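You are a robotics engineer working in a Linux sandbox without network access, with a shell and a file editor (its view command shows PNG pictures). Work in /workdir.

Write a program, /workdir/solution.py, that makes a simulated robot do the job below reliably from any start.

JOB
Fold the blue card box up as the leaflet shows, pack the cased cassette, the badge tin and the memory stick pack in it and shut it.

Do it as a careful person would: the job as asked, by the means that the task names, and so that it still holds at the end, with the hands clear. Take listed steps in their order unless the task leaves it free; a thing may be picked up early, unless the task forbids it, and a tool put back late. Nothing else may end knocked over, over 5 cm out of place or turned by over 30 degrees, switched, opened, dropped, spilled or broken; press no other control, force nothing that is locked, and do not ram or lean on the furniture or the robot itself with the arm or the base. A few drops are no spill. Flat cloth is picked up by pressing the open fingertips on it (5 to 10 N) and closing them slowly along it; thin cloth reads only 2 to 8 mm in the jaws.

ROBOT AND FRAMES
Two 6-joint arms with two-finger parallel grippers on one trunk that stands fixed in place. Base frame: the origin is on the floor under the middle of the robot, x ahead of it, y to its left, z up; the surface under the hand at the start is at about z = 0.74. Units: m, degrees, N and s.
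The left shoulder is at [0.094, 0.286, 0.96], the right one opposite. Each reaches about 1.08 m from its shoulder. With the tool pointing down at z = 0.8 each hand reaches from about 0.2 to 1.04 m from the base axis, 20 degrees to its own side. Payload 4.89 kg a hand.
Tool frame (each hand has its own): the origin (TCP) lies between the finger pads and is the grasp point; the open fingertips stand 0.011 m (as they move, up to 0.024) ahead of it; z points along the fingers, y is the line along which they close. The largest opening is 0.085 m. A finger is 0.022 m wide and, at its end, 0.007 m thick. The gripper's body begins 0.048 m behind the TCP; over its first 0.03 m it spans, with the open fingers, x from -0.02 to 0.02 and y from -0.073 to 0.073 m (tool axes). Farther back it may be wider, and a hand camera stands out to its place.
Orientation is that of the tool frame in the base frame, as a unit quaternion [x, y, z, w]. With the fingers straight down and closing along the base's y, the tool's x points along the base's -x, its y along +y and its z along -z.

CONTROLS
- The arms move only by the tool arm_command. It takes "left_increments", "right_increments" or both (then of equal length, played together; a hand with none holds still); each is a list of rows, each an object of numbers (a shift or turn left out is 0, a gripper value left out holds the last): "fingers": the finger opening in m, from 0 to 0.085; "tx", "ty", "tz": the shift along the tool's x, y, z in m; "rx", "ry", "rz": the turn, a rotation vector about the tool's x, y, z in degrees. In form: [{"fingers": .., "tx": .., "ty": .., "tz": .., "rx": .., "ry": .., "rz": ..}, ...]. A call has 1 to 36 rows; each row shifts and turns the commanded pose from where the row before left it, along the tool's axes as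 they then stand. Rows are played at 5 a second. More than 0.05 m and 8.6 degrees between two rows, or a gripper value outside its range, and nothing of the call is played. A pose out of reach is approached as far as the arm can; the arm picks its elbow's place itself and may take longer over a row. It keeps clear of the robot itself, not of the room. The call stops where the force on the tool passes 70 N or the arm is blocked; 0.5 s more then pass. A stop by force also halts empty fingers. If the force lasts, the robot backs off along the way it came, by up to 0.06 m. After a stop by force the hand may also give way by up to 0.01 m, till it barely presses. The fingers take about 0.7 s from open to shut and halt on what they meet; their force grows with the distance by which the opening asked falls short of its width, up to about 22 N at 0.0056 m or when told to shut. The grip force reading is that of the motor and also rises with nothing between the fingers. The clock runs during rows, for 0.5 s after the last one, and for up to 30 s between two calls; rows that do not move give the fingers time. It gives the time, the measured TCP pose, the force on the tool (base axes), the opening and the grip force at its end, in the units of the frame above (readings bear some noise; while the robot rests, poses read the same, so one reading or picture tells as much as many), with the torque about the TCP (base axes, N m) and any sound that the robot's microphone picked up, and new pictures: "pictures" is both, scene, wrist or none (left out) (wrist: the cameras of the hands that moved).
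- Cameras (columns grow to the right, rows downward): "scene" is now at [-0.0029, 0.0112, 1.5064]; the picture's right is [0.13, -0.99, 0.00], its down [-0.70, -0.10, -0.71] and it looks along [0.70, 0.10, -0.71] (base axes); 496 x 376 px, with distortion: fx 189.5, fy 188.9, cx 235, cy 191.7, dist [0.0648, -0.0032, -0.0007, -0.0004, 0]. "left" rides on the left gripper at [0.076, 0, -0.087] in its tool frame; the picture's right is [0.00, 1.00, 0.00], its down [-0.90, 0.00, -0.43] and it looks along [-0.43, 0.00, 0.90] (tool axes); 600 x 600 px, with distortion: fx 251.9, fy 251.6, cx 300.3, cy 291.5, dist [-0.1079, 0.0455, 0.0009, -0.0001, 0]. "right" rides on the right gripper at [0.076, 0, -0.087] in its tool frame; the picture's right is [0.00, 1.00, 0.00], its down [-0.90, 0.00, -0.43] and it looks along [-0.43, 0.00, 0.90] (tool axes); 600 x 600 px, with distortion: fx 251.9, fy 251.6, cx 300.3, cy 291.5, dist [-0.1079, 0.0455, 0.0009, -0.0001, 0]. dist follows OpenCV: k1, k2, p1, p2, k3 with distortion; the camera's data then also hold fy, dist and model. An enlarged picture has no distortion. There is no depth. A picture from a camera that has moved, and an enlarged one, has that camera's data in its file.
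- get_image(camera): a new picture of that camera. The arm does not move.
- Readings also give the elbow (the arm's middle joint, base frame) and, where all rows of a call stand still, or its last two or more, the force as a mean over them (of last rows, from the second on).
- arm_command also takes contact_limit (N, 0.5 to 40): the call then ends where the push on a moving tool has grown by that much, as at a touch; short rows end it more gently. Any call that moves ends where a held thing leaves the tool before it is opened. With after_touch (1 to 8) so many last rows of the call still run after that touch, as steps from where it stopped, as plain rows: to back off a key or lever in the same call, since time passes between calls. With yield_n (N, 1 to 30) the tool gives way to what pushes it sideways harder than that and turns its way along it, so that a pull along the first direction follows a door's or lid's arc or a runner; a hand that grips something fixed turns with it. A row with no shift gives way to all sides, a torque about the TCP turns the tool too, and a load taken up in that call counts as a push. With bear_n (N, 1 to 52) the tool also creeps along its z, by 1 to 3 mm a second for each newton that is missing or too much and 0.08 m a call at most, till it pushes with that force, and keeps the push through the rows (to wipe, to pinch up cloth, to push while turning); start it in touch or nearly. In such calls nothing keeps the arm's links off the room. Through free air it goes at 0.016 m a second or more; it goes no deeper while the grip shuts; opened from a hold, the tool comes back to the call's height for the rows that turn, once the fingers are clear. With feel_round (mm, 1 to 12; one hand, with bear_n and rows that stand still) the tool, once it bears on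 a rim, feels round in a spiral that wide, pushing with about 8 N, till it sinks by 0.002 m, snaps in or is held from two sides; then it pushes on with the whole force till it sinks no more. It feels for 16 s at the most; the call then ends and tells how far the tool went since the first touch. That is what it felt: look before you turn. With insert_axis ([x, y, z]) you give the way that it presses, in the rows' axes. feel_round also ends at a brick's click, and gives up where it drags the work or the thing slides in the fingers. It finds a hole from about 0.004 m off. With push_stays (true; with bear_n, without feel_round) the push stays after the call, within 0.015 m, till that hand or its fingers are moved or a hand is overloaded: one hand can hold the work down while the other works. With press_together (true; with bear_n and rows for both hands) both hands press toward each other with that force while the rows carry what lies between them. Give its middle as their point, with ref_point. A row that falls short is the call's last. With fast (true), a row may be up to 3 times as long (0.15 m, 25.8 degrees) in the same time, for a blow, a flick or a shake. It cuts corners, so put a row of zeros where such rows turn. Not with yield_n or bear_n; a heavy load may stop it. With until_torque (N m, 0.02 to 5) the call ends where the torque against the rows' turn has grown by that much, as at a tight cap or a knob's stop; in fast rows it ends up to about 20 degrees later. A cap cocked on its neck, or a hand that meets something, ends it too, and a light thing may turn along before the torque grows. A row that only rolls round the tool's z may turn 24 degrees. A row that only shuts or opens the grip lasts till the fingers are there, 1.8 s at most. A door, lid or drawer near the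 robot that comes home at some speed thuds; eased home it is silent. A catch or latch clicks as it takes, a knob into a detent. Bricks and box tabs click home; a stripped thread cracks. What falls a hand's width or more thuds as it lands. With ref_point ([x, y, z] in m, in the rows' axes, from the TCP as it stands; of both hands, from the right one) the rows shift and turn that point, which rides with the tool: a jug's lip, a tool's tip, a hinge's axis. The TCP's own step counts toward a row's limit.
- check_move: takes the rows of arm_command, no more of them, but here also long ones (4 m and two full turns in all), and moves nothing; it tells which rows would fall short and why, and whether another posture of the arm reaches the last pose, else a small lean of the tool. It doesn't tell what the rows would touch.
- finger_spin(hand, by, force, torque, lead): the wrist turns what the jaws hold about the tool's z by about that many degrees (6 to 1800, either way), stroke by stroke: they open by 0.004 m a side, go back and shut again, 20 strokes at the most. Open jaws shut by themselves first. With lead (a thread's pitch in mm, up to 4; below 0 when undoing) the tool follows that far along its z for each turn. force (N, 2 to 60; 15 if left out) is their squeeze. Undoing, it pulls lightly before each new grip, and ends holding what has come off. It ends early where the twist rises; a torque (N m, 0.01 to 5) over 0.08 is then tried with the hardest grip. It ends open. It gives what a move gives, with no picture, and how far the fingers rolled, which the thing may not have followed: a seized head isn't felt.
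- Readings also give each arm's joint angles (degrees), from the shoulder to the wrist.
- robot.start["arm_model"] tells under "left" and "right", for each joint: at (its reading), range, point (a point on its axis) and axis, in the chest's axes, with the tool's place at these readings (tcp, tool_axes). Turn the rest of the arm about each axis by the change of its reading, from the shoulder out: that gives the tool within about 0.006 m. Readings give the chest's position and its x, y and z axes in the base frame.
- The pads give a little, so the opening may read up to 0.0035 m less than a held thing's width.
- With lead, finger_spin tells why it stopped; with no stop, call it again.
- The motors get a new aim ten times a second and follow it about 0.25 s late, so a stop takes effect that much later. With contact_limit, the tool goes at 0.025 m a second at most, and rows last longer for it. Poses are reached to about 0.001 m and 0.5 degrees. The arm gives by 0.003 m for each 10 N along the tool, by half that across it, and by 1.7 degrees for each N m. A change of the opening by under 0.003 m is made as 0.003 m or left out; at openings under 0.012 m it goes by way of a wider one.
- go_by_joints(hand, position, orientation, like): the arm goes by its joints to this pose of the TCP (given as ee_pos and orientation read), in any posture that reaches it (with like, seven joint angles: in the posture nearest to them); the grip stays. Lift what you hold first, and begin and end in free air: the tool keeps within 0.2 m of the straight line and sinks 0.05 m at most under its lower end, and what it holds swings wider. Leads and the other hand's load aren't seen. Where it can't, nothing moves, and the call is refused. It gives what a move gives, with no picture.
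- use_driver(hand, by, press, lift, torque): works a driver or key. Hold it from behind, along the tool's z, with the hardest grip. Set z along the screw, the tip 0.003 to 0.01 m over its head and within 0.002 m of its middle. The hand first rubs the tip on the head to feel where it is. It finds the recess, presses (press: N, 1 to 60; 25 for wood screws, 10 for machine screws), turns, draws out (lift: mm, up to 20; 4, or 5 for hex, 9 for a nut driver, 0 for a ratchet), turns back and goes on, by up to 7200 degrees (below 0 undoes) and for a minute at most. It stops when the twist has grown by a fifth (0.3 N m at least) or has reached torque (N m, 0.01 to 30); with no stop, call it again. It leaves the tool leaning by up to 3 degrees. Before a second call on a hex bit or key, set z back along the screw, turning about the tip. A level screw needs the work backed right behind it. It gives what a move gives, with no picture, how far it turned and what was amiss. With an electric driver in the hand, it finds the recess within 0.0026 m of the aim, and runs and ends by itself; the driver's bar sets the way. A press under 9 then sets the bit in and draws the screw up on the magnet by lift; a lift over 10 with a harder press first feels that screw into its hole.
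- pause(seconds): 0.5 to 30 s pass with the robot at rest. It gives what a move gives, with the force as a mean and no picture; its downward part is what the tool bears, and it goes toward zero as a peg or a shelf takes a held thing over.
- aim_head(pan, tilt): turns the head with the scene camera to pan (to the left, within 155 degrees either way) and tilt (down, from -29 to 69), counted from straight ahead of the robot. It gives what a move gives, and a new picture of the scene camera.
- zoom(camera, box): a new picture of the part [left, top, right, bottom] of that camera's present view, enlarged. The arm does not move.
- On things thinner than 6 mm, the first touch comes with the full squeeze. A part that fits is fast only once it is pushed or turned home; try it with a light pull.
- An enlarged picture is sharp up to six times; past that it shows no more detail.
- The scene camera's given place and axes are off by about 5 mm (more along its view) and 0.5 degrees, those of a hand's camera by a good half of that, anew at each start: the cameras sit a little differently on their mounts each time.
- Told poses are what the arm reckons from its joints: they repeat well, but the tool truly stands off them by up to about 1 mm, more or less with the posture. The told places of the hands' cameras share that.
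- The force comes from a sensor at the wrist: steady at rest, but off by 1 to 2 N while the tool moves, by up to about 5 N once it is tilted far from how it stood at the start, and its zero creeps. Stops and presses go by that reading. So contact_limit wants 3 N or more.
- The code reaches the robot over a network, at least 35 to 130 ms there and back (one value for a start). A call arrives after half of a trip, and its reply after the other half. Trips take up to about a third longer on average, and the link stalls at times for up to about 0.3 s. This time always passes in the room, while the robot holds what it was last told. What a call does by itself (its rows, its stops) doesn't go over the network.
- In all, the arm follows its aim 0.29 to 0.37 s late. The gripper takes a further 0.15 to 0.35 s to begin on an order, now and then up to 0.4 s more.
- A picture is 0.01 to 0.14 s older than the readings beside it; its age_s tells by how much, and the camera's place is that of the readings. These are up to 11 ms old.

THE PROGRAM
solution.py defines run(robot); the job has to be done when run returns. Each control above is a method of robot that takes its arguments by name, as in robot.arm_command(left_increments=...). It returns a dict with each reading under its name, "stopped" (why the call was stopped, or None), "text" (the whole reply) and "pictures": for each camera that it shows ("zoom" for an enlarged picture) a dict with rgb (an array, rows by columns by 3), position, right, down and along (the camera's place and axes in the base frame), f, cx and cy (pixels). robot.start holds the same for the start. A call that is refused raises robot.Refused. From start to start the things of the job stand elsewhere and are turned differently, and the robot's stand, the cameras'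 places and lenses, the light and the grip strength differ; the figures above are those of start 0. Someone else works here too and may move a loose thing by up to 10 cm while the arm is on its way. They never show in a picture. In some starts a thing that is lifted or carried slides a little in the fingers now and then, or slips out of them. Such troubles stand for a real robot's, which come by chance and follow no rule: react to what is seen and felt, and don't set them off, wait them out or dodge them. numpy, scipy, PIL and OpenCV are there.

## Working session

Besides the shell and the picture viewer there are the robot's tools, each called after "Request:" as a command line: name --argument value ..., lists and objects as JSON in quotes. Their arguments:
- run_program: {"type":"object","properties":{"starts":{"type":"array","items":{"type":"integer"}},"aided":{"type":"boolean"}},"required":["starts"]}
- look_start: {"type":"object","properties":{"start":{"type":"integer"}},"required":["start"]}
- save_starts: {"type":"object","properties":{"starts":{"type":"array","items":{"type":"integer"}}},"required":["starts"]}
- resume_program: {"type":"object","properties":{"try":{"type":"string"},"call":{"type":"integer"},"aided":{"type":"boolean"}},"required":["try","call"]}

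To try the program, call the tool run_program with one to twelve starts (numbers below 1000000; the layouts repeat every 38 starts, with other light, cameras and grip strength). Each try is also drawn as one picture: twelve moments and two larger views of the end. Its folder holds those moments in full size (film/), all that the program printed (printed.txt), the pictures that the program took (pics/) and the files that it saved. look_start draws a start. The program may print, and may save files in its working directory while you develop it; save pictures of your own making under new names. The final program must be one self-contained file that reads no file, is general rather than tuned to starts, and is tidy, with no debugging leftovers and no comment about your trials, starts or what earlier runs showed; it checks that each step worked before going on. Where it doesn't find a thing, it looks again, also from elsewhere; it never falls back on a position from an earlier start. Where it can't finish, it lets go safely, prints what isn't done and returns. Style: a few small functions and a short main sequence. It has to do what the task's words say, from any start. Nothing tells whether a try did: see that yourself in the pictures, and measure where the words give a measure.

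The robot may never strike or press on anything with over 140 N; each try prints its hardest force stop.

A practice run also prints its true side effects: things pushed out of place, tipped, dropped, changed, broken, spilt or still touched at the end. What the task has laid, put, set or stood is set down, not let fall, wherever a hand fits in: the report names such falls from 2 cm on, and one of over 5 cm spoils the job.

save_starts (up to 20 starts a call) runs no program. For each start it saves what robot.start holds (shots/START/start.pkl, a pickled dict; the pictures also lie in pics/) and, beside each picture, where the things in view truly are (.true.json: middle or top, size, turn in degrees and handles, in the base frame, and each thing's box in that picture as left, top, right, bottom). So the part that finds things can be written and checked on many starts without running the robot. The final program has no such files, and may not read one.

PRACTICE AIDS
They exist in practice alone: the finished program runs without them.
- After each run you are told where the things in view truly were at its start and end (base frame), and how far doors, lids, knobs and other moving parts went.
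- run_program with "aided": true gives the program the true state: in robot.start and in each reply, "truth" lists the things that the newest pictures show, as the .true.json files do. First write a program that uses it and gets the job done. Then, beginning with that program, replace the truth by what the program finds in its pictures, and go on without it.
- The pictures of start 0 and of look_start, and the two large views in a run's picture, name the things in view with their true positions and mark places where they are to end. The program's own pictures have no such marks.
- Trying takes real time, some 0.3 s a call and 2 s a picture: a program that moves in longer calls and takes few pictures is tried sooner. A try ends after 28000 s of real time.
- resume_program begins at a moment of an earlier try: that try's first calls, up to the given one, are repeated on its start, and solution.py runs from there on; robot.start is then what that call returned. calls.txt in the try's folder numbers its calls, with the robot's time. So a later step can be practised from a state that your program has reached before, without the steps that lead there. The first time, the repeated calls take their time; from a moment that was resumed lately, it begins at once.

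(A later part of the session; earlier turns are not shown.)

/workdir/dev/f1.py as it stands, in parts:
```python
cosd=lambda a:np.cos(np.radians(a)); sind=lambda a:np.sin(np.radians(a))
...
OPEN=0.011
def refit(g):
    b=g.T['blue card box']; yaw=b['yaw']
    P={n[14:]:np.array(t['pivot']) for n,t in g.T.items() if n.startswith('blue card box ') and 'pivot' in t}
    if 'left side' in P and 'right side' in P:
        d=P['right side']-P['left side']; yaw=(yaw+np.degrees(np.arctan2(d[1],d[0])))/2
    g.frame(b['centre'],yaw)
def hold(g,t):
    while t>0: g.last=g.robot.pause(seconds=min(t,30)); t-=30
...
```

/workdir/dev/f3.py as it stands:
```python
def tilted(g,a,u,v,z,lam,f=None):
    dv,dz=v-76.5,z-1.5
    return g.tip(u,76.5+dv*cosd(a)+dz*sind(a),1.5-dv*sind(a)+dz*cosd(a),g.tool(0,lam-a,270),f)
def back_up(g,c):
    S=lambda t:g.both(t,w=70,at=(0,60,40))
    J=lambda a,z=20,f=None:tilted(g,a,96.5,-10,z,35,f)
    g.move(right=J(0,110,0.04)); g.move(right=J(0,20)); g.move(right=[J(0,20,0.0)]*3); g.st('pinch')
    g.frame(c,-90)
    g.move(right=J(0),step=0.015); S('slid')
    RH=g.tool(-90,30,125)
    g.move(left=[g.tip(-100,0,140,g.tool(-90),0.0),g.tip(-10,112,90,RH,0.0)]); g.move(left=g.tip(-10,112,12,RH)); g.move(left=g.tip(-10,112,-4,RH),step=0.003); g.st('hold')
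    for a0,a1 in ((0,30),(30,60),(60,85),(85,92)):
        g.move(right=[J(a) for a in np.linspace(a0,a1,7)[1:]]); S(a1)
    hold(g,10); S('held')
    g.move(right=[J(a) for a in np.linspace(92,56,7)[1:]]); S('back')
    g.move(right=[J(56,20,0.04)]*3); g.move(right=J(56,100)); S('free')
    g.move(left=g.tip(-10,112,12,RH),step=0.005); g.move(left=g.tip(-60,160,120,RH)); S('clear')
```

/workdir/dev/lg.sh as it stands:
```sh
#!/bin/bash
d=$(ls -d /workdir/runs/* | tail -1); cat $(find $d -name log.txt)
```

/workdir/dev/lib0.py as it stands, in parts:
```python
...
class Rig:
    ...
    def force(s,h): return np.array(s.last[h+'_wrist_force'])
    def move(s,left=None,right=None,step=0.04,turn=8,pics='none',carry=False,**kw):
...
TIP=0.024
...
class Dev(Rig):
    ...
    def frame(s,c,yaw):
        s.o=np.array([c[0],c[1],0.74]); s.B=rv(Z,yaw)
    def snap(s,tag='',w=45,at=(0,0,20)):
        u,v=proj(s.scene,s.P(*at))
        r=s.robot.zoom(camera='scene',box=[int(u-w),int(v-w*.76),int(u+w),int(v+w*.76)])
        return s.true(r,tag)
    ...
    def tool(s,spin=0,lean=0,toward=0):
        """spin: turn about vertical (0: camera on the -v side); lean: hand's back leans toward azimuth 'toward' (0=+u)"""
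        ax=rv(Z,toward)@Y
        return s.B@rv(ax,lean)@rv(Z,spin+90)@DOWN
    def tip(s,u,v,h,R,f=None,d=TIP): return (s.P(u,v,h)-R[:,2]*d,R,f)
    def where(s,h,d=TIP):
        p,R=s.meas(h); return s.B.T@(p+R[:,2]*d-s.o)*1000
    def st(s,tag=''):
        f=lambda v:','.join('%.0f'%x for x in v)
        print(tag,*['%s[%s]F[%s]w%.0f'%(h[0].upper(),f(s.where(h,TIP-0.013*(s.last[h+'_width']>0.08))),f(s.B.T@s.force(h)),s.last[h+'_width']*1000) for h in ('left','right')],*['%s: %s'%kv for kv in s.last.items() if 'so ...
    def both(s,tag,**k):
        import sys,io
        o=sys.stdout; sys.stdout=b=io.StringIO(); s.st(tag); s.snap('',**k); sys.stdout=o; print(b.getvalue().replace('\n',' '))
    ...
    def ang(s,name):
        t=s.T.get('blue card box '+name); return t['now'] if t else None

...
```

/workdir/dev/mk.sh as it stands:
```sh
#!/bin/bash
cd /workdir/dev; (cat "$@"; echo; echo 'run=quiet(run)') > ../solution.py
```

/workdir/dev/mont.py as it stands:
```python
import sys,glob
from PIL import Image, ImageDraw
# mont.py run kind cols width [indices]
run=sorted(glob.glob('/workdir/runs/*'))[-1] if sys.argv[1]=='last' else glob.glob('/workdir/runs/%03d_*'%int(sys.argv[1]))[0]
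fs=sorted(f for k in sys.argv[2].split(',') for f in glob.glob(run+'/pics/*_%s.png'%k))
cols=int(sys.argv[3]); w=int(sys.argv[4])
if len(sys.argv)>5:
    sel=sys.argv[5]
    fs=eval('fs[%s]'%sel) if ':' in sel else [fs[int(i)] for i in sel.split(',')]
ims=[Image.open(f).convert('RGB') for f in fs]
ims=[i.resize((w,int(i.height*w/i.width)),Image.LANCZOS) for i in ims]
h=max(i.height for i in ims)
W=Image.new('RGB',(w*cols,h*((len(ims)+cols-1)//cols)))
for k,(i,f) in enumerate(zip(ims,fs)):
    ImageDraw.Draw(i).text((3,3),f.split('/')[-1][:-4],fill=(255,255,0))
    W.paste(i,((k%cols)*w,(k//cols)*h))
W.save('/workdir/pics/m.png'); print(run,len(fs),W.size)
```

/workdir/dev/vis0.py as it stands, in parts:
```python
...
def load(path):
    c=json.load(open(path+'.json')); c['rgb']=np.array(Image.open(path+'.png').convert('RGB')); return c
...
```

View /workdir/pics/m.png

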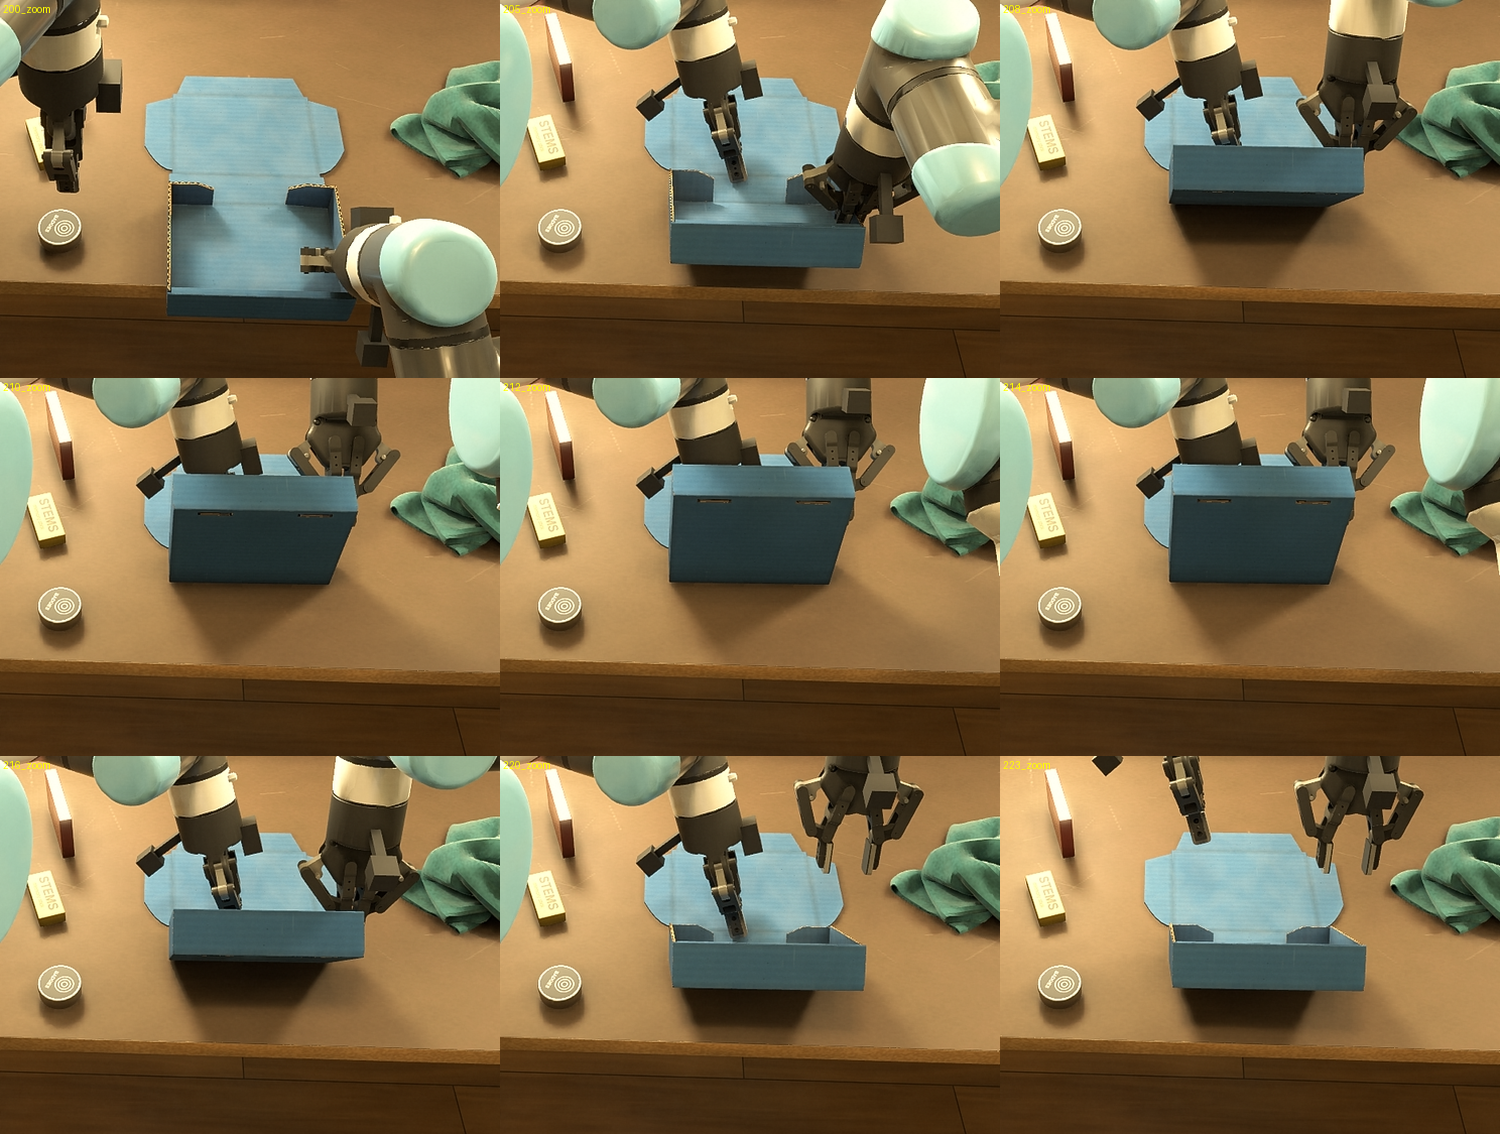

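```bash
cd /workdir/dev; cat >> f3.py <<'EOF'
def fold_flap(g,W,az,hinge,L,back,F=21,over=151,wait=12,hl=20,press=-12,r=28):
    """hinge: (u,v) middle of the hinge; az: direction in which the flap points"""
    H='left' if W=='right' else 'right'
    mv=lambda w=None,h=None,**k:g.move(**{W:w,H:h},**k)
    d=np.array([cosd(az),sind(az)]); hinge=np.array(hinge,float)
    T=lambda x,z,R,f=None,dd=TIP:g.tip(*(hinge+d*x),z,R,f,dd)
    RH=g.tool(az-90,hl,az+180); RW=g.tool(az+90)
    if az==90: RW=g.tool(180)
    mv(T(L+21,90,RW,0),T(-back,90,RH,0.085,OPEN))
    mv(T(L+21,4,RW,0),T(-back,10,RH,0.085,OPEN))
    mv(T(L+21,0,RW),T(-back,press,RH,0.085,OPEN),step=0.003); g.st('hold')
    x=L+10-F/2.7
    mv(T(x,0,RW),step=0.003)
    f=(g.B.T@g.force(W))[:2]@d; x+=(f-F)/2.7
    mv(T(x,0,RW),step=0.003); g.st('push %d'%F)
    e=(g.where(W)[:2]-hinge)@d; pre=e-x
    mv([T(e-L+(L-pre)*cosd(a),(L-pre)*sind(a),RW) for a in range(3,58,3)]); g.both('lifted',w=50,at=(*hinge,10))
    mv([T(e-L+(L+3)*cosd(50),L*sind(50),RW),T(L+18,L*0.73,RW)],step=0.005)
    hu=e-10.3-L; print('hinge offset',hu)
    R2=g.tool(az+90,15,az)
    corner=lambda x,z:T(x+10.6,z-2.8,R2)
    mv([corner(L+5,6)],step=0.01)
    path=[corner(hu+L*cosd(a)+1.5*sind(a)-(L-r)*sind(15),1.5+L*sind(a)-1.5*cosd(a)-(L-r)*cosd(15)) for a in range(22,76,6)]
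    arc=lambda a:corner(hu+r*cosd(a)+1.5*sind(a),1.5+r*sind(a)-1.5*cosd(a))
    mv(path+[arc(a) for a in np.linspace(78,over,10)]); g.both('over',w=50,at=(*hinge,10))
    hold(g,wait)
    mv([arc(a) for a in np.linspace(over,70,8)])
    mv(corner(30,90)); mv(None,T(-back,10,RH,0.085,OPEN),step=0.005); mv(None,T(-back,90,RH,0.085,OPEN))
    g.both('free',w=50,at=(*hinge,10))
def lidfit(g):
    t=g.T['blue card box lid']; b=g.T['blue card box']; g.frame(t['centre'],b['yaw']); g.o-=g.B@[0,0.194,0]
EOF
cat > e15.py <<'EOF'
def run(robot):
    g=Dev(robot); g.snap(w=70,at=(0,60,0)); lidfit(g)
    fold_flap(g,'right',0,(93,207),37.3,128,over=170)
    lidfit(g); fold_flap(g,'left',180,(-93,207),37.3,128,over=170)
    lidfit(g); fold_flap(g,'right',90,(0,265.5),37.8,125,F=26,over=170,hl=10,press=-15)
EOF
./mk.sh lib0.py f1.py f2.py f3.py e15.py; tail -2 ../runs/026_start17/calls.txt
```

```text
185 346.2 s arm_command
186 346.3 s zoom
```

Request:
resume_program --try "026_start17" --call 186 --aided true

```text
start 17: the program ran to its end; ended at 471 s after 53 calls; force stops 0; side effects: none; picture: runs/027_start17/film.png
truly, at the start (base frame, m): blue card box middle [0.678, -0.099, 0.741], turned -88.0 degrees; cased cassette middle [0.809, 0.136, 0.775], turned 17.0 degrees; blue card box inside top [0.68, -0.099, 0.743], turned -88.0 degrees; badge tin middle [0.535, 0.109, 0.749], turned 157.0 degrees; memory stick pack middle [0.674, 0.143, 0.748], turned -160.0 degrees; blue card box right front ear middle [0.579, -0.221, 0.741], turned to -0.0 degrees (shut 90.0, open 0.0); cover nut middle [0.704, 0.44, 0.855], turned -90.0 degrees; tape echo mix knob middle [0.65, 0.356, 0.778], turned to 135.0 degrees (shut 0.0, open 270.0); blue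 card box wall top middle [0.553, -0.103, 0.741], turned to -0.0 degrees (shut 90.0, open 0.0); blue card box front wall middle [0.579, -0.102, 0.741], turned to -0.0 degrees (shut 90.0, open 0.0); blue card box inner wall middle [0.527, -0.103, 0.741], turned to 0.0 degrees (shut 90.0, open 0.0); head cover middle [0.704, 0.44, 0.827], turned -90.0 degrees; blue card box right side middle [0.681, -0.218, 0.741], turned to 0.0 degrees (shut 90.0, open 0.0); tape echo repeat knob middle [0.65, 0.398, 0.778], turned to 135.0 degrees (shut 0.0, open 270.0); tape echo time knob middle [0.65, 0.44, 0.778], turned to 135.0 degrees (shut 0.0, open 270.0); blue card box left front ear middle [0.573, 0.017, 0.741], turned to -0.0 degrees (shut 90.0, open 0.0)
truly, at the end (base frame, m): blue card box middle [0.531, -0.117, 0.793], turned -89.0 degrees; cased cassette middle [0.809, 0.136, 0.775], turned 17.0 degrees; blue card box inside top [0.533, -0.117, 0.793], turned -89.0 degrees; badge tin middle [0.535, 0.109, 0.749], turned 157.0 degrees; memory stick pack middle [0.674, 0.143, 0.748], turned -160.0 degrees; blue card box lid flap middle [0.773, -0.114, 0.76], turned to 99.1 degrees (shut 90.0, open 0.0); blue card box back wall middle [0.611, -0.116, 0.741], turned to 41.9 degrees (shut 90.0, open 0.0); blue card box lid middle [0.705, -0.115, 0.742], turned to -0.0 degrees (shut 90.0, open 0.0); blue card box right back ear middle [0.602, -0.187, 0.76], turned to 87.8 degrees (shut 90.0, open 0.0); blue card box left back ear middle [0.6, -0.045, 0.76], turned to 88.7 degrees (shut 90.0, open 0.0); blue card box right lid wing middle [0.708, -0.204, 0.758], turned to 98.9 degrees (shut 90.0, open 0.0); blue card box left lid wing middle [0.707, -0.026, 0.758], turned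 to 98.7 degrees (shut 90.0, open 0.0); blue card box right side middle [0.547, -0.213, 0.81], turned to 89.3 degrees (shut 90.0, open 0.0); blue card box left side middle [0.545, -0.02, 0.81], turned to 89.5 degrees (shut 90.0, open 0.0); blue card box wall top middle [0.506, -0.117, 0.875], turned to 91.4 degrees (shut 90.0, open 0.0); blue card box inner wall middle [0.494, -0.117, 0.856], turned to 87.7 degrees (shut 90.0, open 0.0)
truly, parts that move: blue card box right front ear turns from 90 (shut) to 0 (open) degrees: -0 at the start, -0 to -0 on the way, -0 at the end; tape echo mix knob turns from 0 (shut) to 270 (open) degrees: 135 at the start, 135 to 135 on the way, 135 at the end; blue card box wall top turns from 90 (shut) to 0 (open) degrees: -0 at the start, -0 to 91.9 on the way, 91.4 at the end; blue card box front wall turns from 90 (shut) to 0 (open) degrees: -0 at the start, -0 to 89.4 on the way, 89.4 at the end; blue card box inner wall turns from 90 (shut) to 0 (open) degrees: 0 at the start, 0 to 87.7 on the way, 87.7 at the end; blue card box right side turns from 90 (shut) to 0 (open) degrees: 0 at the start, 0 to 90 on the way, 89.3 at the end; tape echo repeat knob turns from 0 (shut) to 270 (open) degrees: 135 at the start, 135 to 135 on the way, 135 at the end; tape echo time knob turns from 0 (shut) to 270 (open) degrees: 135 at the start, 135 to 135 on the way, 135 at the end
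```

```bash
cd /workdir; dev/lg.sh | sed 's/fw=.. //; s/iw=.. //; s/[lr][bf]e=.. //g; s/[lr]s=.. //g; s/wt=..//' | cut -c1-250; python3 dev/mont.py last zoom 3 500 -9:
```

```text
 | 530,-116,-89,42 bw=42 
 | 530,-116,-89,42 bw=42 
hold L[-34,208,5]F[-3,-5,34]w86 R[151,208,1]F[0,-0,1]w0
push 21 L[-35,208,5]F[-4,-5,34]w86 R[139,208,0]F[21,-1,3]w0
lifted L[-35,208,5]F[-4,-5,33]w86 R[124,208,31]F[15,-3,14]w0  | 530,-116,-89,42 bw=42 rlw=55  
hinge offset -1.2578672497846242
over L[-35,208,5]F[-4,-5,34]w86 R[75,208,8]F[1,-0,4]w0  | 530,-116,-89,42 bw=42 rlw=164  
free L[-34,207,89]F[-1,-0,1]w85 R[133,208,87]F[0,-1,-1]w0  | 531,-116,-89,42 bw=41 rlw=98  
hold L[-151,207,0]F[0,0,0]w0 R[35,208,5]F[-0,-9,40]w86
push 21 L[-140,208,-0]F[-21,-2,2]w0 R[35,208,5]F[1,-9,39]w86
lifted L[-121,208,26]F[-7,1,4]w0 R[36,209,5]F[2,-8,39]w86  | 531,-116,-89,42 bw=41 llw=62 rlw=98  
hinge offset -0.5721729870866454
over L[-75,207,8]F[-2,0,5]w0 R[36,209,5]F[1,-8,40]w86  | 531,-116,-89,42 bw=41 llw=164 rlw=98  
free L[-132,208,86]F[-0,-0,1]w0 R[35,207,89]F[1,-2,-0]w85  | 531,-116,-89,42 bw=41 llw=98 rlw=98  
hold L[1,141,3]F[-4,-5,34]w86 R[-1,325,-0]F[-0,-1,2]w0
push 26 L[1,140,3]F[-5,-9,36]w86 R[0,312,2]F[-2,25,2]w0
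lifted L[2,140,3]F[-4,-8,36]w86 R[-0,293,25]F[0,5,4]w0  | 531,-116,-89,42 bw=41 llw=98 lf=63 rlw=98  
hinge offset -1.5165837477638036
over L[2,141,3]F[-3,-7,35]w86 R[-1,249,7]F[-1,1,6]w0  | 531,-116,-89,42 bw=41 llw=98 lf=165 rlw=98  
free L[1,141,90]F[0,0,0]w85 R[-1,307,85]F[-0,-0,-0]w0  | 531,-117,-89,42 bw=41 llw=98 lf=99 rlw=98  
/workdir/runs/027_start17 9 (1500, 1134)
```

View /workdir/pics/m.png

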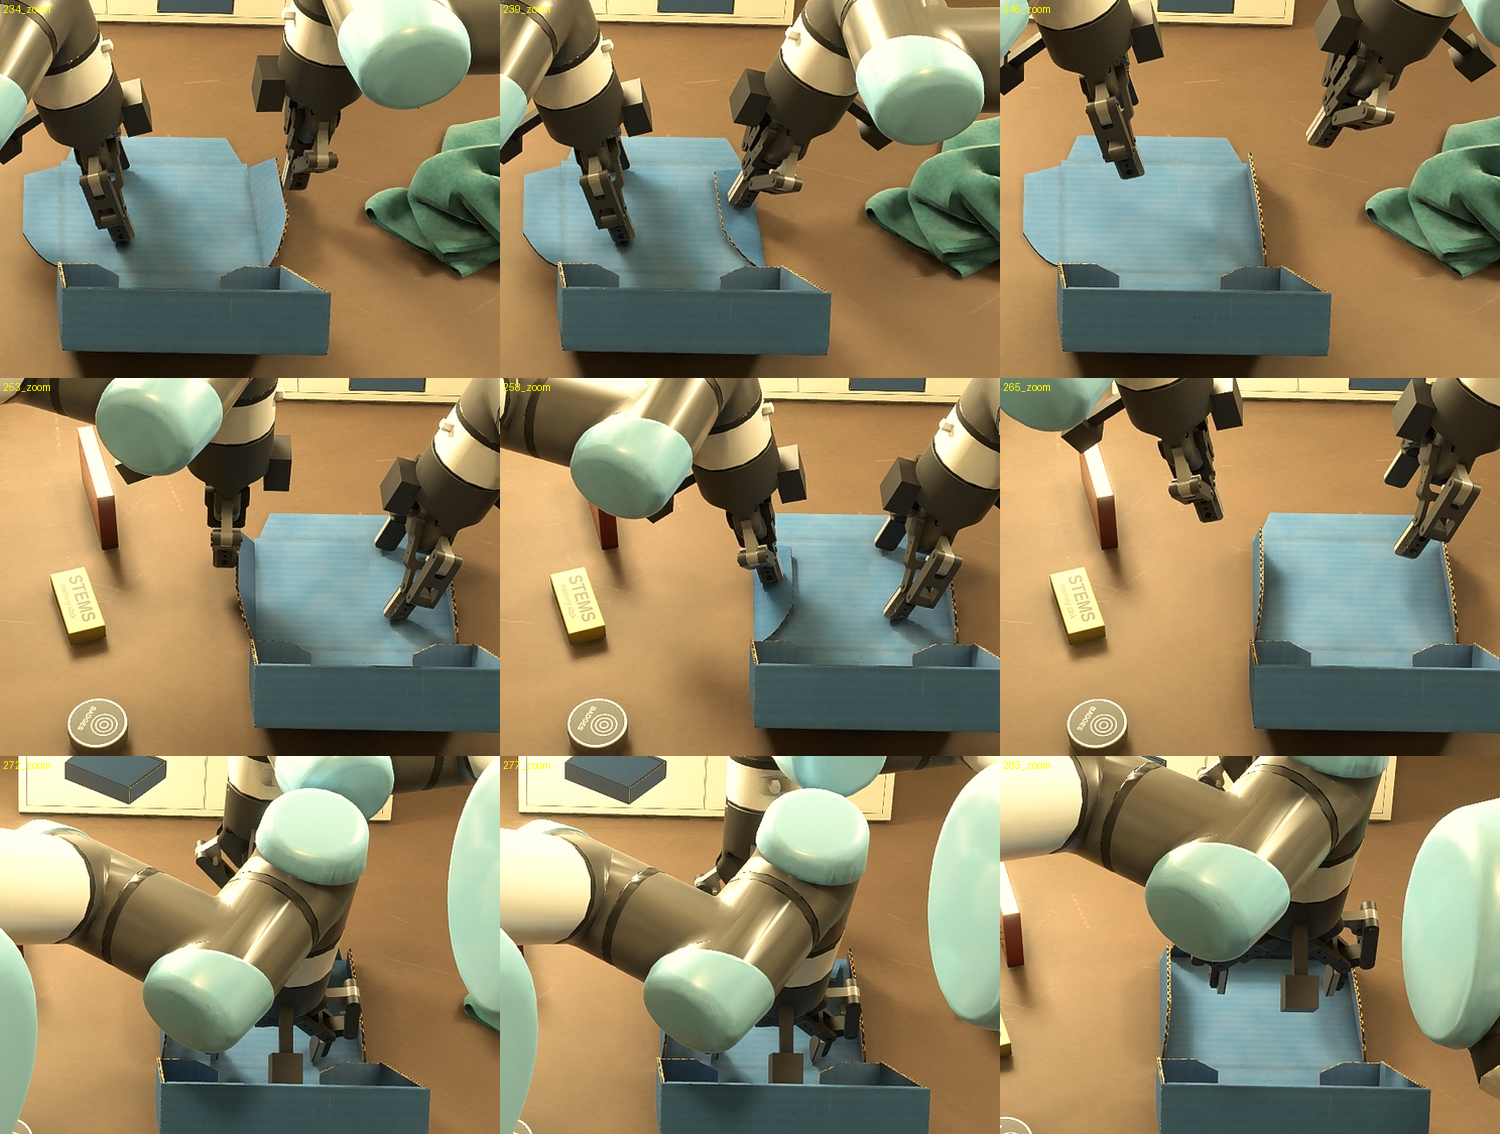

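```bash
cd /workdir/dev; cat >> f3.py <<'EOF'
def tip_back(g,c,a0=42):
    S=lambda t:g.both(t,w=70,at=(0,60,60))
    J=lambda a,z=20,f=None:tilted(g,a,96.5,-10,z,20,f)
    g.move(left=g.tip(-180,60,200,g.tool(-90),0.0),right=g.tip(140,200,200,g.tool(90)))
    g.move(right=J(a0,110,0.04)); g.move(right=J(a0,20)); g.move(right=[J(a0,20,0.0)]*3); g.st('pinch')
    g.move(right=[J(a) for a in np.linspace(a0,0,9)[1:]]); S('down')
    g.frame(c,-90)
    g.move(right=J(0),step=0.015)
    g.move(right=[J(0,20,0.04)]*3); g.move(right=J(0,130)); S('free')
def close_lid(g,b0=45):
    S=lambda t:g.both(t,w=70,at=(0,30,60))
    RH=g.tool(0,35,270)
    H=lambda d:g.tip(-50,-78-d*sind(35),48+d*cosd(35),RH,0.0)
    R=g.tool(180,15,90)
    K=lambda v,z:g.tip(25,v+10.6,z-2.8,R,0.0)
    g.move(left=H(60),right=g.tip(140,150,260,g.tool(90,15,90),0.0)); g.move(left=H(6),right=K(76.5+189*cosd(b0)+35,260)); g.move(left=H(-4),step=0.003)
    g.move(right=K(76.5+189*cosd(b0)+30,189*sind(b0)-35)); S('ready')
    g.move(right=[K(76.5+189*cosd(a)+1.5-6,1.5+189*sind(a)-23) for a in np.linspace(b0-5,90,12)],step=0.01); S('upright')
    arc=lambda a:K(76.5+120*cosd(a)+1.5*sind(a),47.3+120*sind(a)-1.5*cosd(a))
    a0=100
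    for a1 in (130,155,165,172,178,181,184):
        g.move(right=[arc(a) for a in np.arange(a0,a1,3)]+[arc(a1)],step=0.006); S(a1); a0=a1
    hold(g,10); S('held')
    g.move(right=[arc(a) for a in (180,175,170)]+[K(-40,130)],step=0.005); S('free')
    g.move(left=H(80)); hold(g,10); S('end')
EOF
cat > e16.py <<'EOF'
def run(robot):
    g=Dev(robot); g.snap(w=70,at=(0,60,0)); lidfit(g)
    tip_back(g,(0.574,-0.115)); refit(g)
    close_lid(g,g.ang('back wall'))
EOF
./mk.sh lib0.py f1.py f2.py f3.py e16.py; tail -2 ../runs/027_start17/calls.txt
```

```text
238 471.4 s arm_command
239 471.5 s zoom
```

Request:
resume_program --try "027_start17" --call 239 --aided true

```text
start 17: the program ran to its end; ended at 549 s after 40 calls; force stops 0; side effects: set box lid is still touched; picture: runs/028_start17/film.png
truly, at the start (base frame, m): blue card box middle [0.678, -0.099, 0.741], turned -88.0 degrees; cased cassette middle [0.809, 0.136, 0.775], turned 17.0 degrees; blue card box inside top [0.68, -0.099, 0.743], turned -88.0 degrees; badge tin middle [0.535, 0.109, 0.749], turned 157.0 degrees; memory stick pack middle [0.674, 0.143, 0.748], turned -160.0 degrees; blue card box right front ear middle [0.579, -0.221, 0.741], turned to -0.0 degrees (shut 90.0, open 0.0); cover nut middle [0.704, 0.44, 0.855], turned -90.0 degrees; tape echo mix knob middle [0.65, 0.356, 0.778], turned to 135.0 degrees (shut 0.0, open 270.0); blue card box wall top middle [0.553, -0.103, 0.741], turned to -0.0 degrees (shut 90.0, open 0.0); blue card box front wall middle [0.579, -0.102, 0.741], turned to -0.0 degrees (shut 90.0, open 0.0); blue card box inner wall middle [0.527, -0.103, 0.741], turned to 0.0 degrees (shut 90.0, open 0.0); head cover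 middle [0.704, 0.44, 0.827], turned -90.0 degrees; blue card box right side middle [0.681, -0.218, 0.741], turned to 0.0 degrees (shut 90.0, open 0.0); tape echo repeat knob middle [0.65, 0.398, 0.778], turned to 135.0 degrees (shut 0.0, open 270.0); tape echo time knob middle [0.65, 0.44, 0.778], turned to 135.0 degrees (shut 0.0, open 270.0); blue card box left front ear middle [0.573, 0.017, 0.741], turned to -0.0 degrees (shut 90.0, open 0.0)
truly, at the end (base frame, m): blue card box middle [0.567, -0.106, 0.741], turned -89.0 degrees; cased cassette middle [0.809, 0.136, 0.775], turned 17.0 degrees; blue card box inside top [0.569, -0.106, 0.743], turned -89.0 degrees; badge tin middle [0.535, 0.109, 0.749], turned 157.0 degrees; memory stick pack middle [0.674, 0.143, 0.748], turned -160.0 degrees; blue card box lid flap middle [0.521, -0.107, 0.845], turned to 98.9 degrees (shut 90.0, open 0.0); blue card box lid middle [0.589, -0.105, 0.824], turned to 65.4 degrees (shut 90.0, open 0.0); blue card box left lid wing middle [0.575, -0.016, 0.811], turned to 98.6 degrees (shut 90.0, open 0.0); blue card box wall top middle [0.494, -0.108, 0.786], turned to 91.0 degrees (shut 90.0, open 0.0); blue card box inner wall middle [0.498, -0.108, 0.764], turned to 88.1 degrees (shut 90.0, open 0.0); blue card box front wall middle [0.49, -0.108, 0.764], turned to 89.4 degrees (shut 90.0, open 0.0); blue card box left side middle [0.565, -0.009, 0.764], turned to 89.5 degrees (shut 90.0, open 0.0); blue card box right lid wing middle [0.58, -0.195, 0.811], turned to 98.8 degrees (shut 90.0, open 0.0); blue card box left back ear middle [0.639, -0.033, 0.764], turned to 89.0 degrees (shut 90.0, open 0.0); blue card box back wall middle [0.647, -0.104, 0.764], turned to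 82.6 degrees (shut 90.0, open 0.0); blue card box right side middle [0.57, -0.202, 0.764], turned to 90.1 degrees (shut 90.0, open 0.0)
truly, parts that move: blue card box right front ear turns from 90 (shut) to 0 (open) degrees: -0 at the start, -0 to 89.6 on the way, 89.6 at the end; tape echo mix knob turns from 0 (shut) to 270 (open) degrees: 135 at the start, 135 to 135 on the way, 135 at the end; blue card box wall top turns from 90 (shut) to 0 (open) degrees: -0 at the start, -0 to 91.8 on the way, 91 at the end; blue card box front wall turns from 90 (shut) to 0 (open) degrees: -0 at the start, -0 to 89.4 on the way, 89.4 at the end; blue card box inner wall turns from 90 (shut) to 0 (open) degrees: 0 at the start, 0 to 88.1 on the way, 88.1 at the end; blue card box right side turns from 90 (shut) to 0 (open) degrees: 0 at the start, 0 to 90.2 on the way, 90.1 at the end; tape echo repeat knob turns from 0 (shut) to 270 (open) degrees: 135 at the start, 135 to 135 on the way, 135 at the end; tape echo time knob turns from 0 (shut) to 270 (open) degrees: 135 at the start, 135 to 135 on the way, 135 at the end
```

```bash
cd /workdir; dev/lg.sh | sed 's/fw=.. //; s/iw=.. //; s/[lr][bf]e=.. //g; s/[lr]s=.. //g; s/wt=..//' | cut -c1-250; python3 dev/mont.py last zoom 4 400 -12:
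```

```text
 | 531,-117,-89,42 bw=41 llw=98 lf=99 rlw=98 
 | 531,-117,-89,42 bw=41 llw=98 lf=99 rlw=98 
pinch L[-180,59,200]F[1,0,0]w0 R[96,24,74]F[-0,-1,0]w3
down L[-180,59,200]F[0,0,0]w0 R[96,-11,21]F[0,-1,3]w3  | 512,-118,-89,0 bw=39 llw=98 rlw=98  
free L[-177,-7,200]F[0,-0,-0]w0 R[96,-11,131]F[-0,-0,1]w40  | 575,-115,-90,0 bw=39 llw=98 rlw=98  
ready L[-50,-81,52]F[-1,-0,0]w0 R[66,231,86]F[0,-1,0]w0  | 567,-113,-91,0 llw=98 lf=99 rlw=98  
upright L[-50,-81,53]F[-1,-1,1]w0 R[-4,64,162]F[-0,1,-1]w0  | 566,-108,-90,3 bw=88 llw=98 lid=5 lf=99 rlw=98  
130 L[-51,-81,53]F[-1,-2,2]w0 R[-26,-4,134]F[0,1,1]w0  | 568,-105,-88,6 bw=90 llw=98 lid=40 lf=99 rlw=98  
155 L[-50,-81,52]F[-1,-2,1]w0 R[-34,-34,92]F[-0,1,3]w0  | 568,-105,-88,5 bw=90 llw=98 lid=67 lf=103 rlw=98  
165 L[-50,-81,52]F[-0,-2,0]w0 R[-34,-41,73]F[-1,1,2]w0  | 565,-106,-88,0 bw=90 llw=98 lid=76 lf=112 rlw=98  
172 L[-50,-82,51]F[0,-5,0]w0 R[-34,-42,62]F[0,3,11]w0  | 566,-106,-88,0 bw=89 llw=98 lid=83 lf=129 rlw=98  
178 L[-50,-80,52]F[-1,-0,0]w0 R[-34,-46,46]F[0,-1,1]w0  | 566,-106,-89,0 bw=90 llw=98 lid=92 lf=99 rlw=98  
181 L[-50,-81,52]F[-1,-0,0]w0 R[-34,-45,45]F[-2,-3,15]w0  | 567,-106,-89,0 bw=89 llw=98 lid=93 lf=98 rlw=98  
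184 L[-50,-81,52]F[-1,-0,-0]w0 R[-34,-45,45]F[-0,-6,31]w0  | 567,-106,-89,0 bw=89 llw=98 lid=93 lf=98 rlw=98  
held L[-50,-81,52]F[-1,-0,0]w0 R[-33,-44,44]F[-0,-4,29]w0  | 567,-106,-89,0 bw=89 llw=98 lid=94 lf=102 rlw=98  
free L[-50,-81,52]F[-1,-0,0]w0 R[-40,-42,122]F[0,-0,0]w0  | 567,-106,-89,0 bw=86 llw=98 lid=89 lf=99 rlw=98  
end L[-50,-129,121]F[-1,-0,-0]w0 R[-40,-42,122]F[-0,-0,0]w0  | 567,-106,-89,0 bw=82 llw=98 lid=65 lf=98 rlw=98  
/workdir/runs/028_start17 12 (1600, 906)
```

View /workdir/pics/m.png

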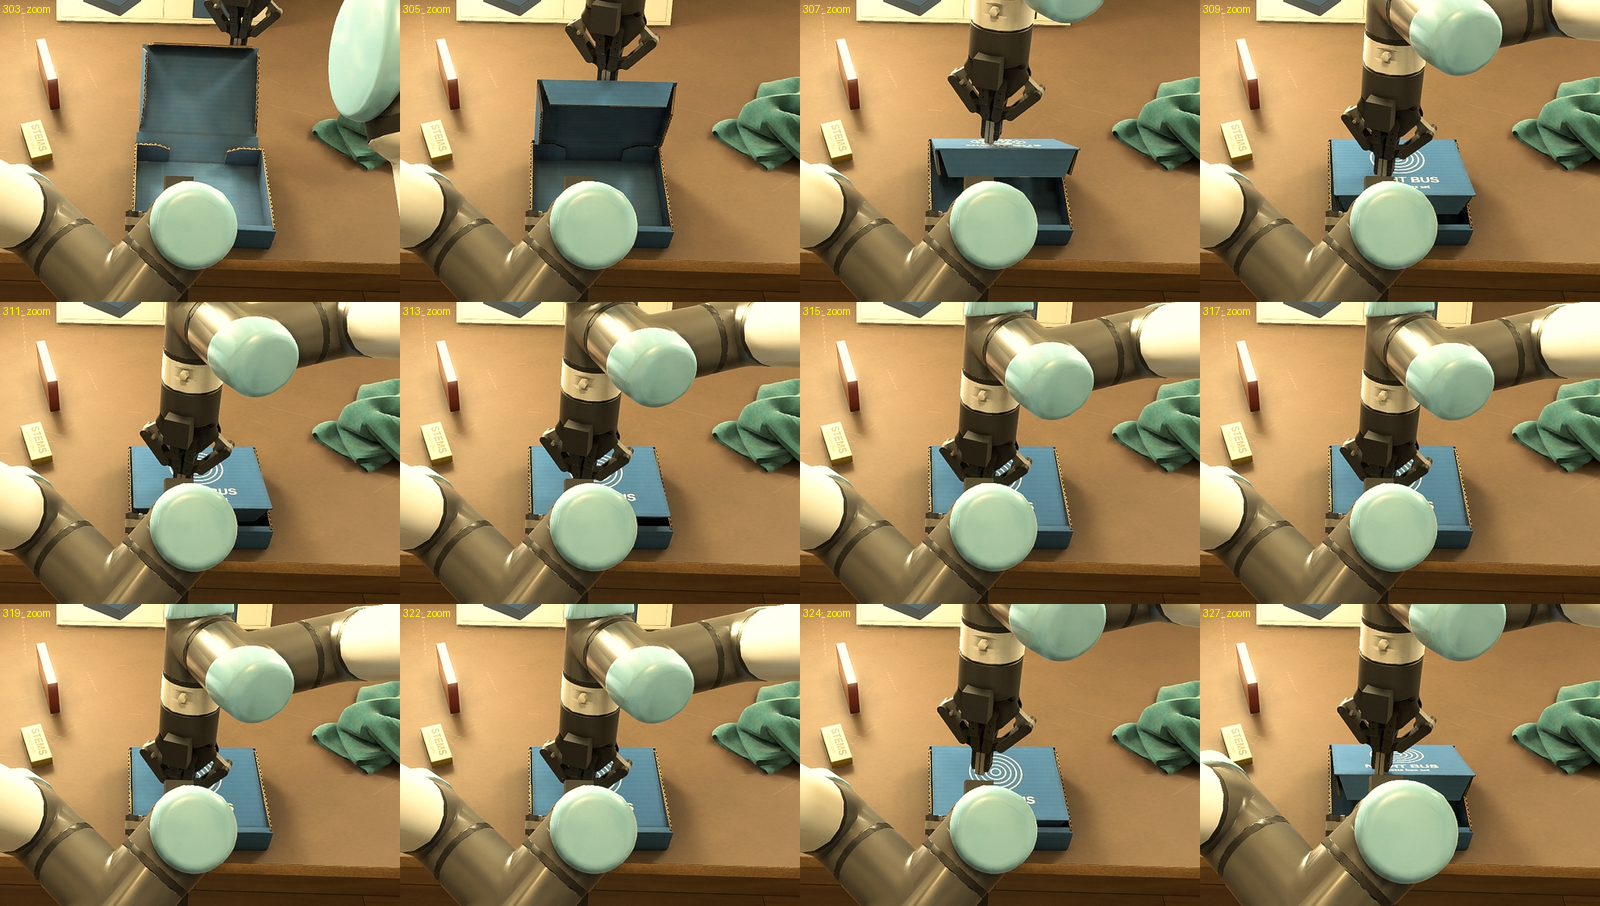

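```bash
cd /workdir; cat runs/028_start17/printed.txt | head; sed -n 240,262p runs/028_start17/calls.txt; python3 - <<'EOF'
import pickle
s=pickle.load(open('shots/17/start.pkl','rb'))
import json
print({k:(v if k not in('pictures','text','truth') else '..') for k,v in s.items()})
EOF
```

```text
240 471.5 s get_image
241 471.6 s zoom
242 475.6 s arm_command
243 478.7 s arm_command
244 479.9 s arm_command
245 481.8 s arm_command
246 484.0 s arm_command
247 484.1 s zoom
248 485.8 s arm_command
249 487.4 s arm_command
250 488.7 s arm_command
251 488.7 s zoom
252 491.8 s arm_command
253 494.4 s arm_command
254 495.9 s arm_command
255 497.6 s arm_command
256 497.6 s zoom
257 503.3 s arm_command
258 503.4 s zoom
259 508.6 s arm_command
260 508.7 s zoom
261 513.0 s arm_command
262 513.0 s zoom
{'stopped': None, 'text': '..', 'time_s': 0.0, 'left_ee_pos': [0.6317, 0.2394, 1.0371], 'left_orientation': [0.0, 1.0, 0.0, 0.0], 'left_wrist_force': [0.0, 0.0, 0.0], 'left_torque': [0.0, 0.0, 0.0], 'left_width': 0.0852, 'left_gripper_force': 0.1, 'left_joint angles': [4.6, 14.1, 0.0, 89.6, 103.7, 90.0, 4.6], 'left_elbow': [0.1631, 0.4051, 1.372], 'right_ee_pos': [0.5665, -0.185, 1.0166], 'right_orientation': [0.0, 1.0, 0.0, 0.0], 'right_wrist_force': [0.0, 0.0, 0.0], 'right_torque': [0.0, 0.0, 0.0], 'right_width': 0.0852, 'right_gripper_force': 0.0, 'right_joint angles': [11.0, 9.4, 0.0, 98.5, 107.9, 90.0, 11.0], 'right_elbow': [0.1271, -0.4, 1.3791], 'chest position': [-0.0001, 0.0, 0.9599], 'chest axes': [[1.0, 0.0, 0.0], [0.0, 1.0, 0.0], [0.0, 0.0, 1.0]], 'head pan, tilt': [1.4, 47.6], 'pictures': '..', 'arm_model': {'left': {'at': [4.62, 14.11, 0.0, 89.63, 103.73, 90.0, 4.64], 'range': [[-170.0, 170.0], [-95.0, 112.0], [0.0, 0.0], [2.0, 164.0], [-66.0, 273.0], [-170.0, 170.0], [-175.0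, 175.0]], 'point': [[0.06, 0.42, 0.0], [0.0489, 0.2824, 0.0], [0.0489, 0.2824, 0.0], [0.1627, 0.4047, 0.4122], [0.5423, 0.374, 0.3191], [0.532, 0.2475, 0.3191], [0.6317, 0.2394, 0.2191]], 'axis': [[0.0, 0.0, -1.0], [0.0805, 0.9968, 0.0], [0.0, 0.0, 0.0], [0.0805, 0.9968, 0.0], [-0.0805, -0.9968, 0.0], [0.9968, -0.0805, -0.0001], [0.0001, 0.0, 1.0]], 'slides': [False, False, False, False, False, False, False], 'tcp': [0.6317, 0.2394, 0.0771], 'tool_axes': [[-1.0, -0.0004, 0.0001], [-0.0004, 1.0, 0.0], [-0.0001, 0.0, -1.0]]}, 'right': {'at': [10.97, 9.37, 0.0, 98.55, 107.92, 89.99, 10.96], 'range': [[-170.0, 170.0], [-95.0, 112.0], [0.0, 0.0], [2.0, 164.0], [-66.0, 273.0], [-170.0, 170.0], [-175.0, 175.0]], 'point': [[0.06, -0.42, 0.0], [0.0337, -0.2845, 0.0], [0.0337, -0.2845, 0.0], [0.1266, -0.4, 0.4193], [0.4928, -0.329, 0.2988], [0.4686, -0.2043, 0.2988], [0.5668, -0.1853, 0.1988]], 'axis': [[0.0, 0.0, 1.0], [-0.1903, 0.9817, 0.0], [0.0, 0.0, 0.0], [-0.1903, 0.9817, 0.0], [0.1903, -0.9817, 0.0], [-0.9817, -0.1903, -0.0001], [0.0, 0.0002, -1.0]], 'slides': [False, False, False, False, False, False, False], 'tcp': [0.5668, -0.1852, 0.0567], 'tool_axes': [[-1.0, -0.0003, 0.0], [-0.0003, 1.0, 0.0002], [0.0, 0.0002, -1.0]]}}}
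```

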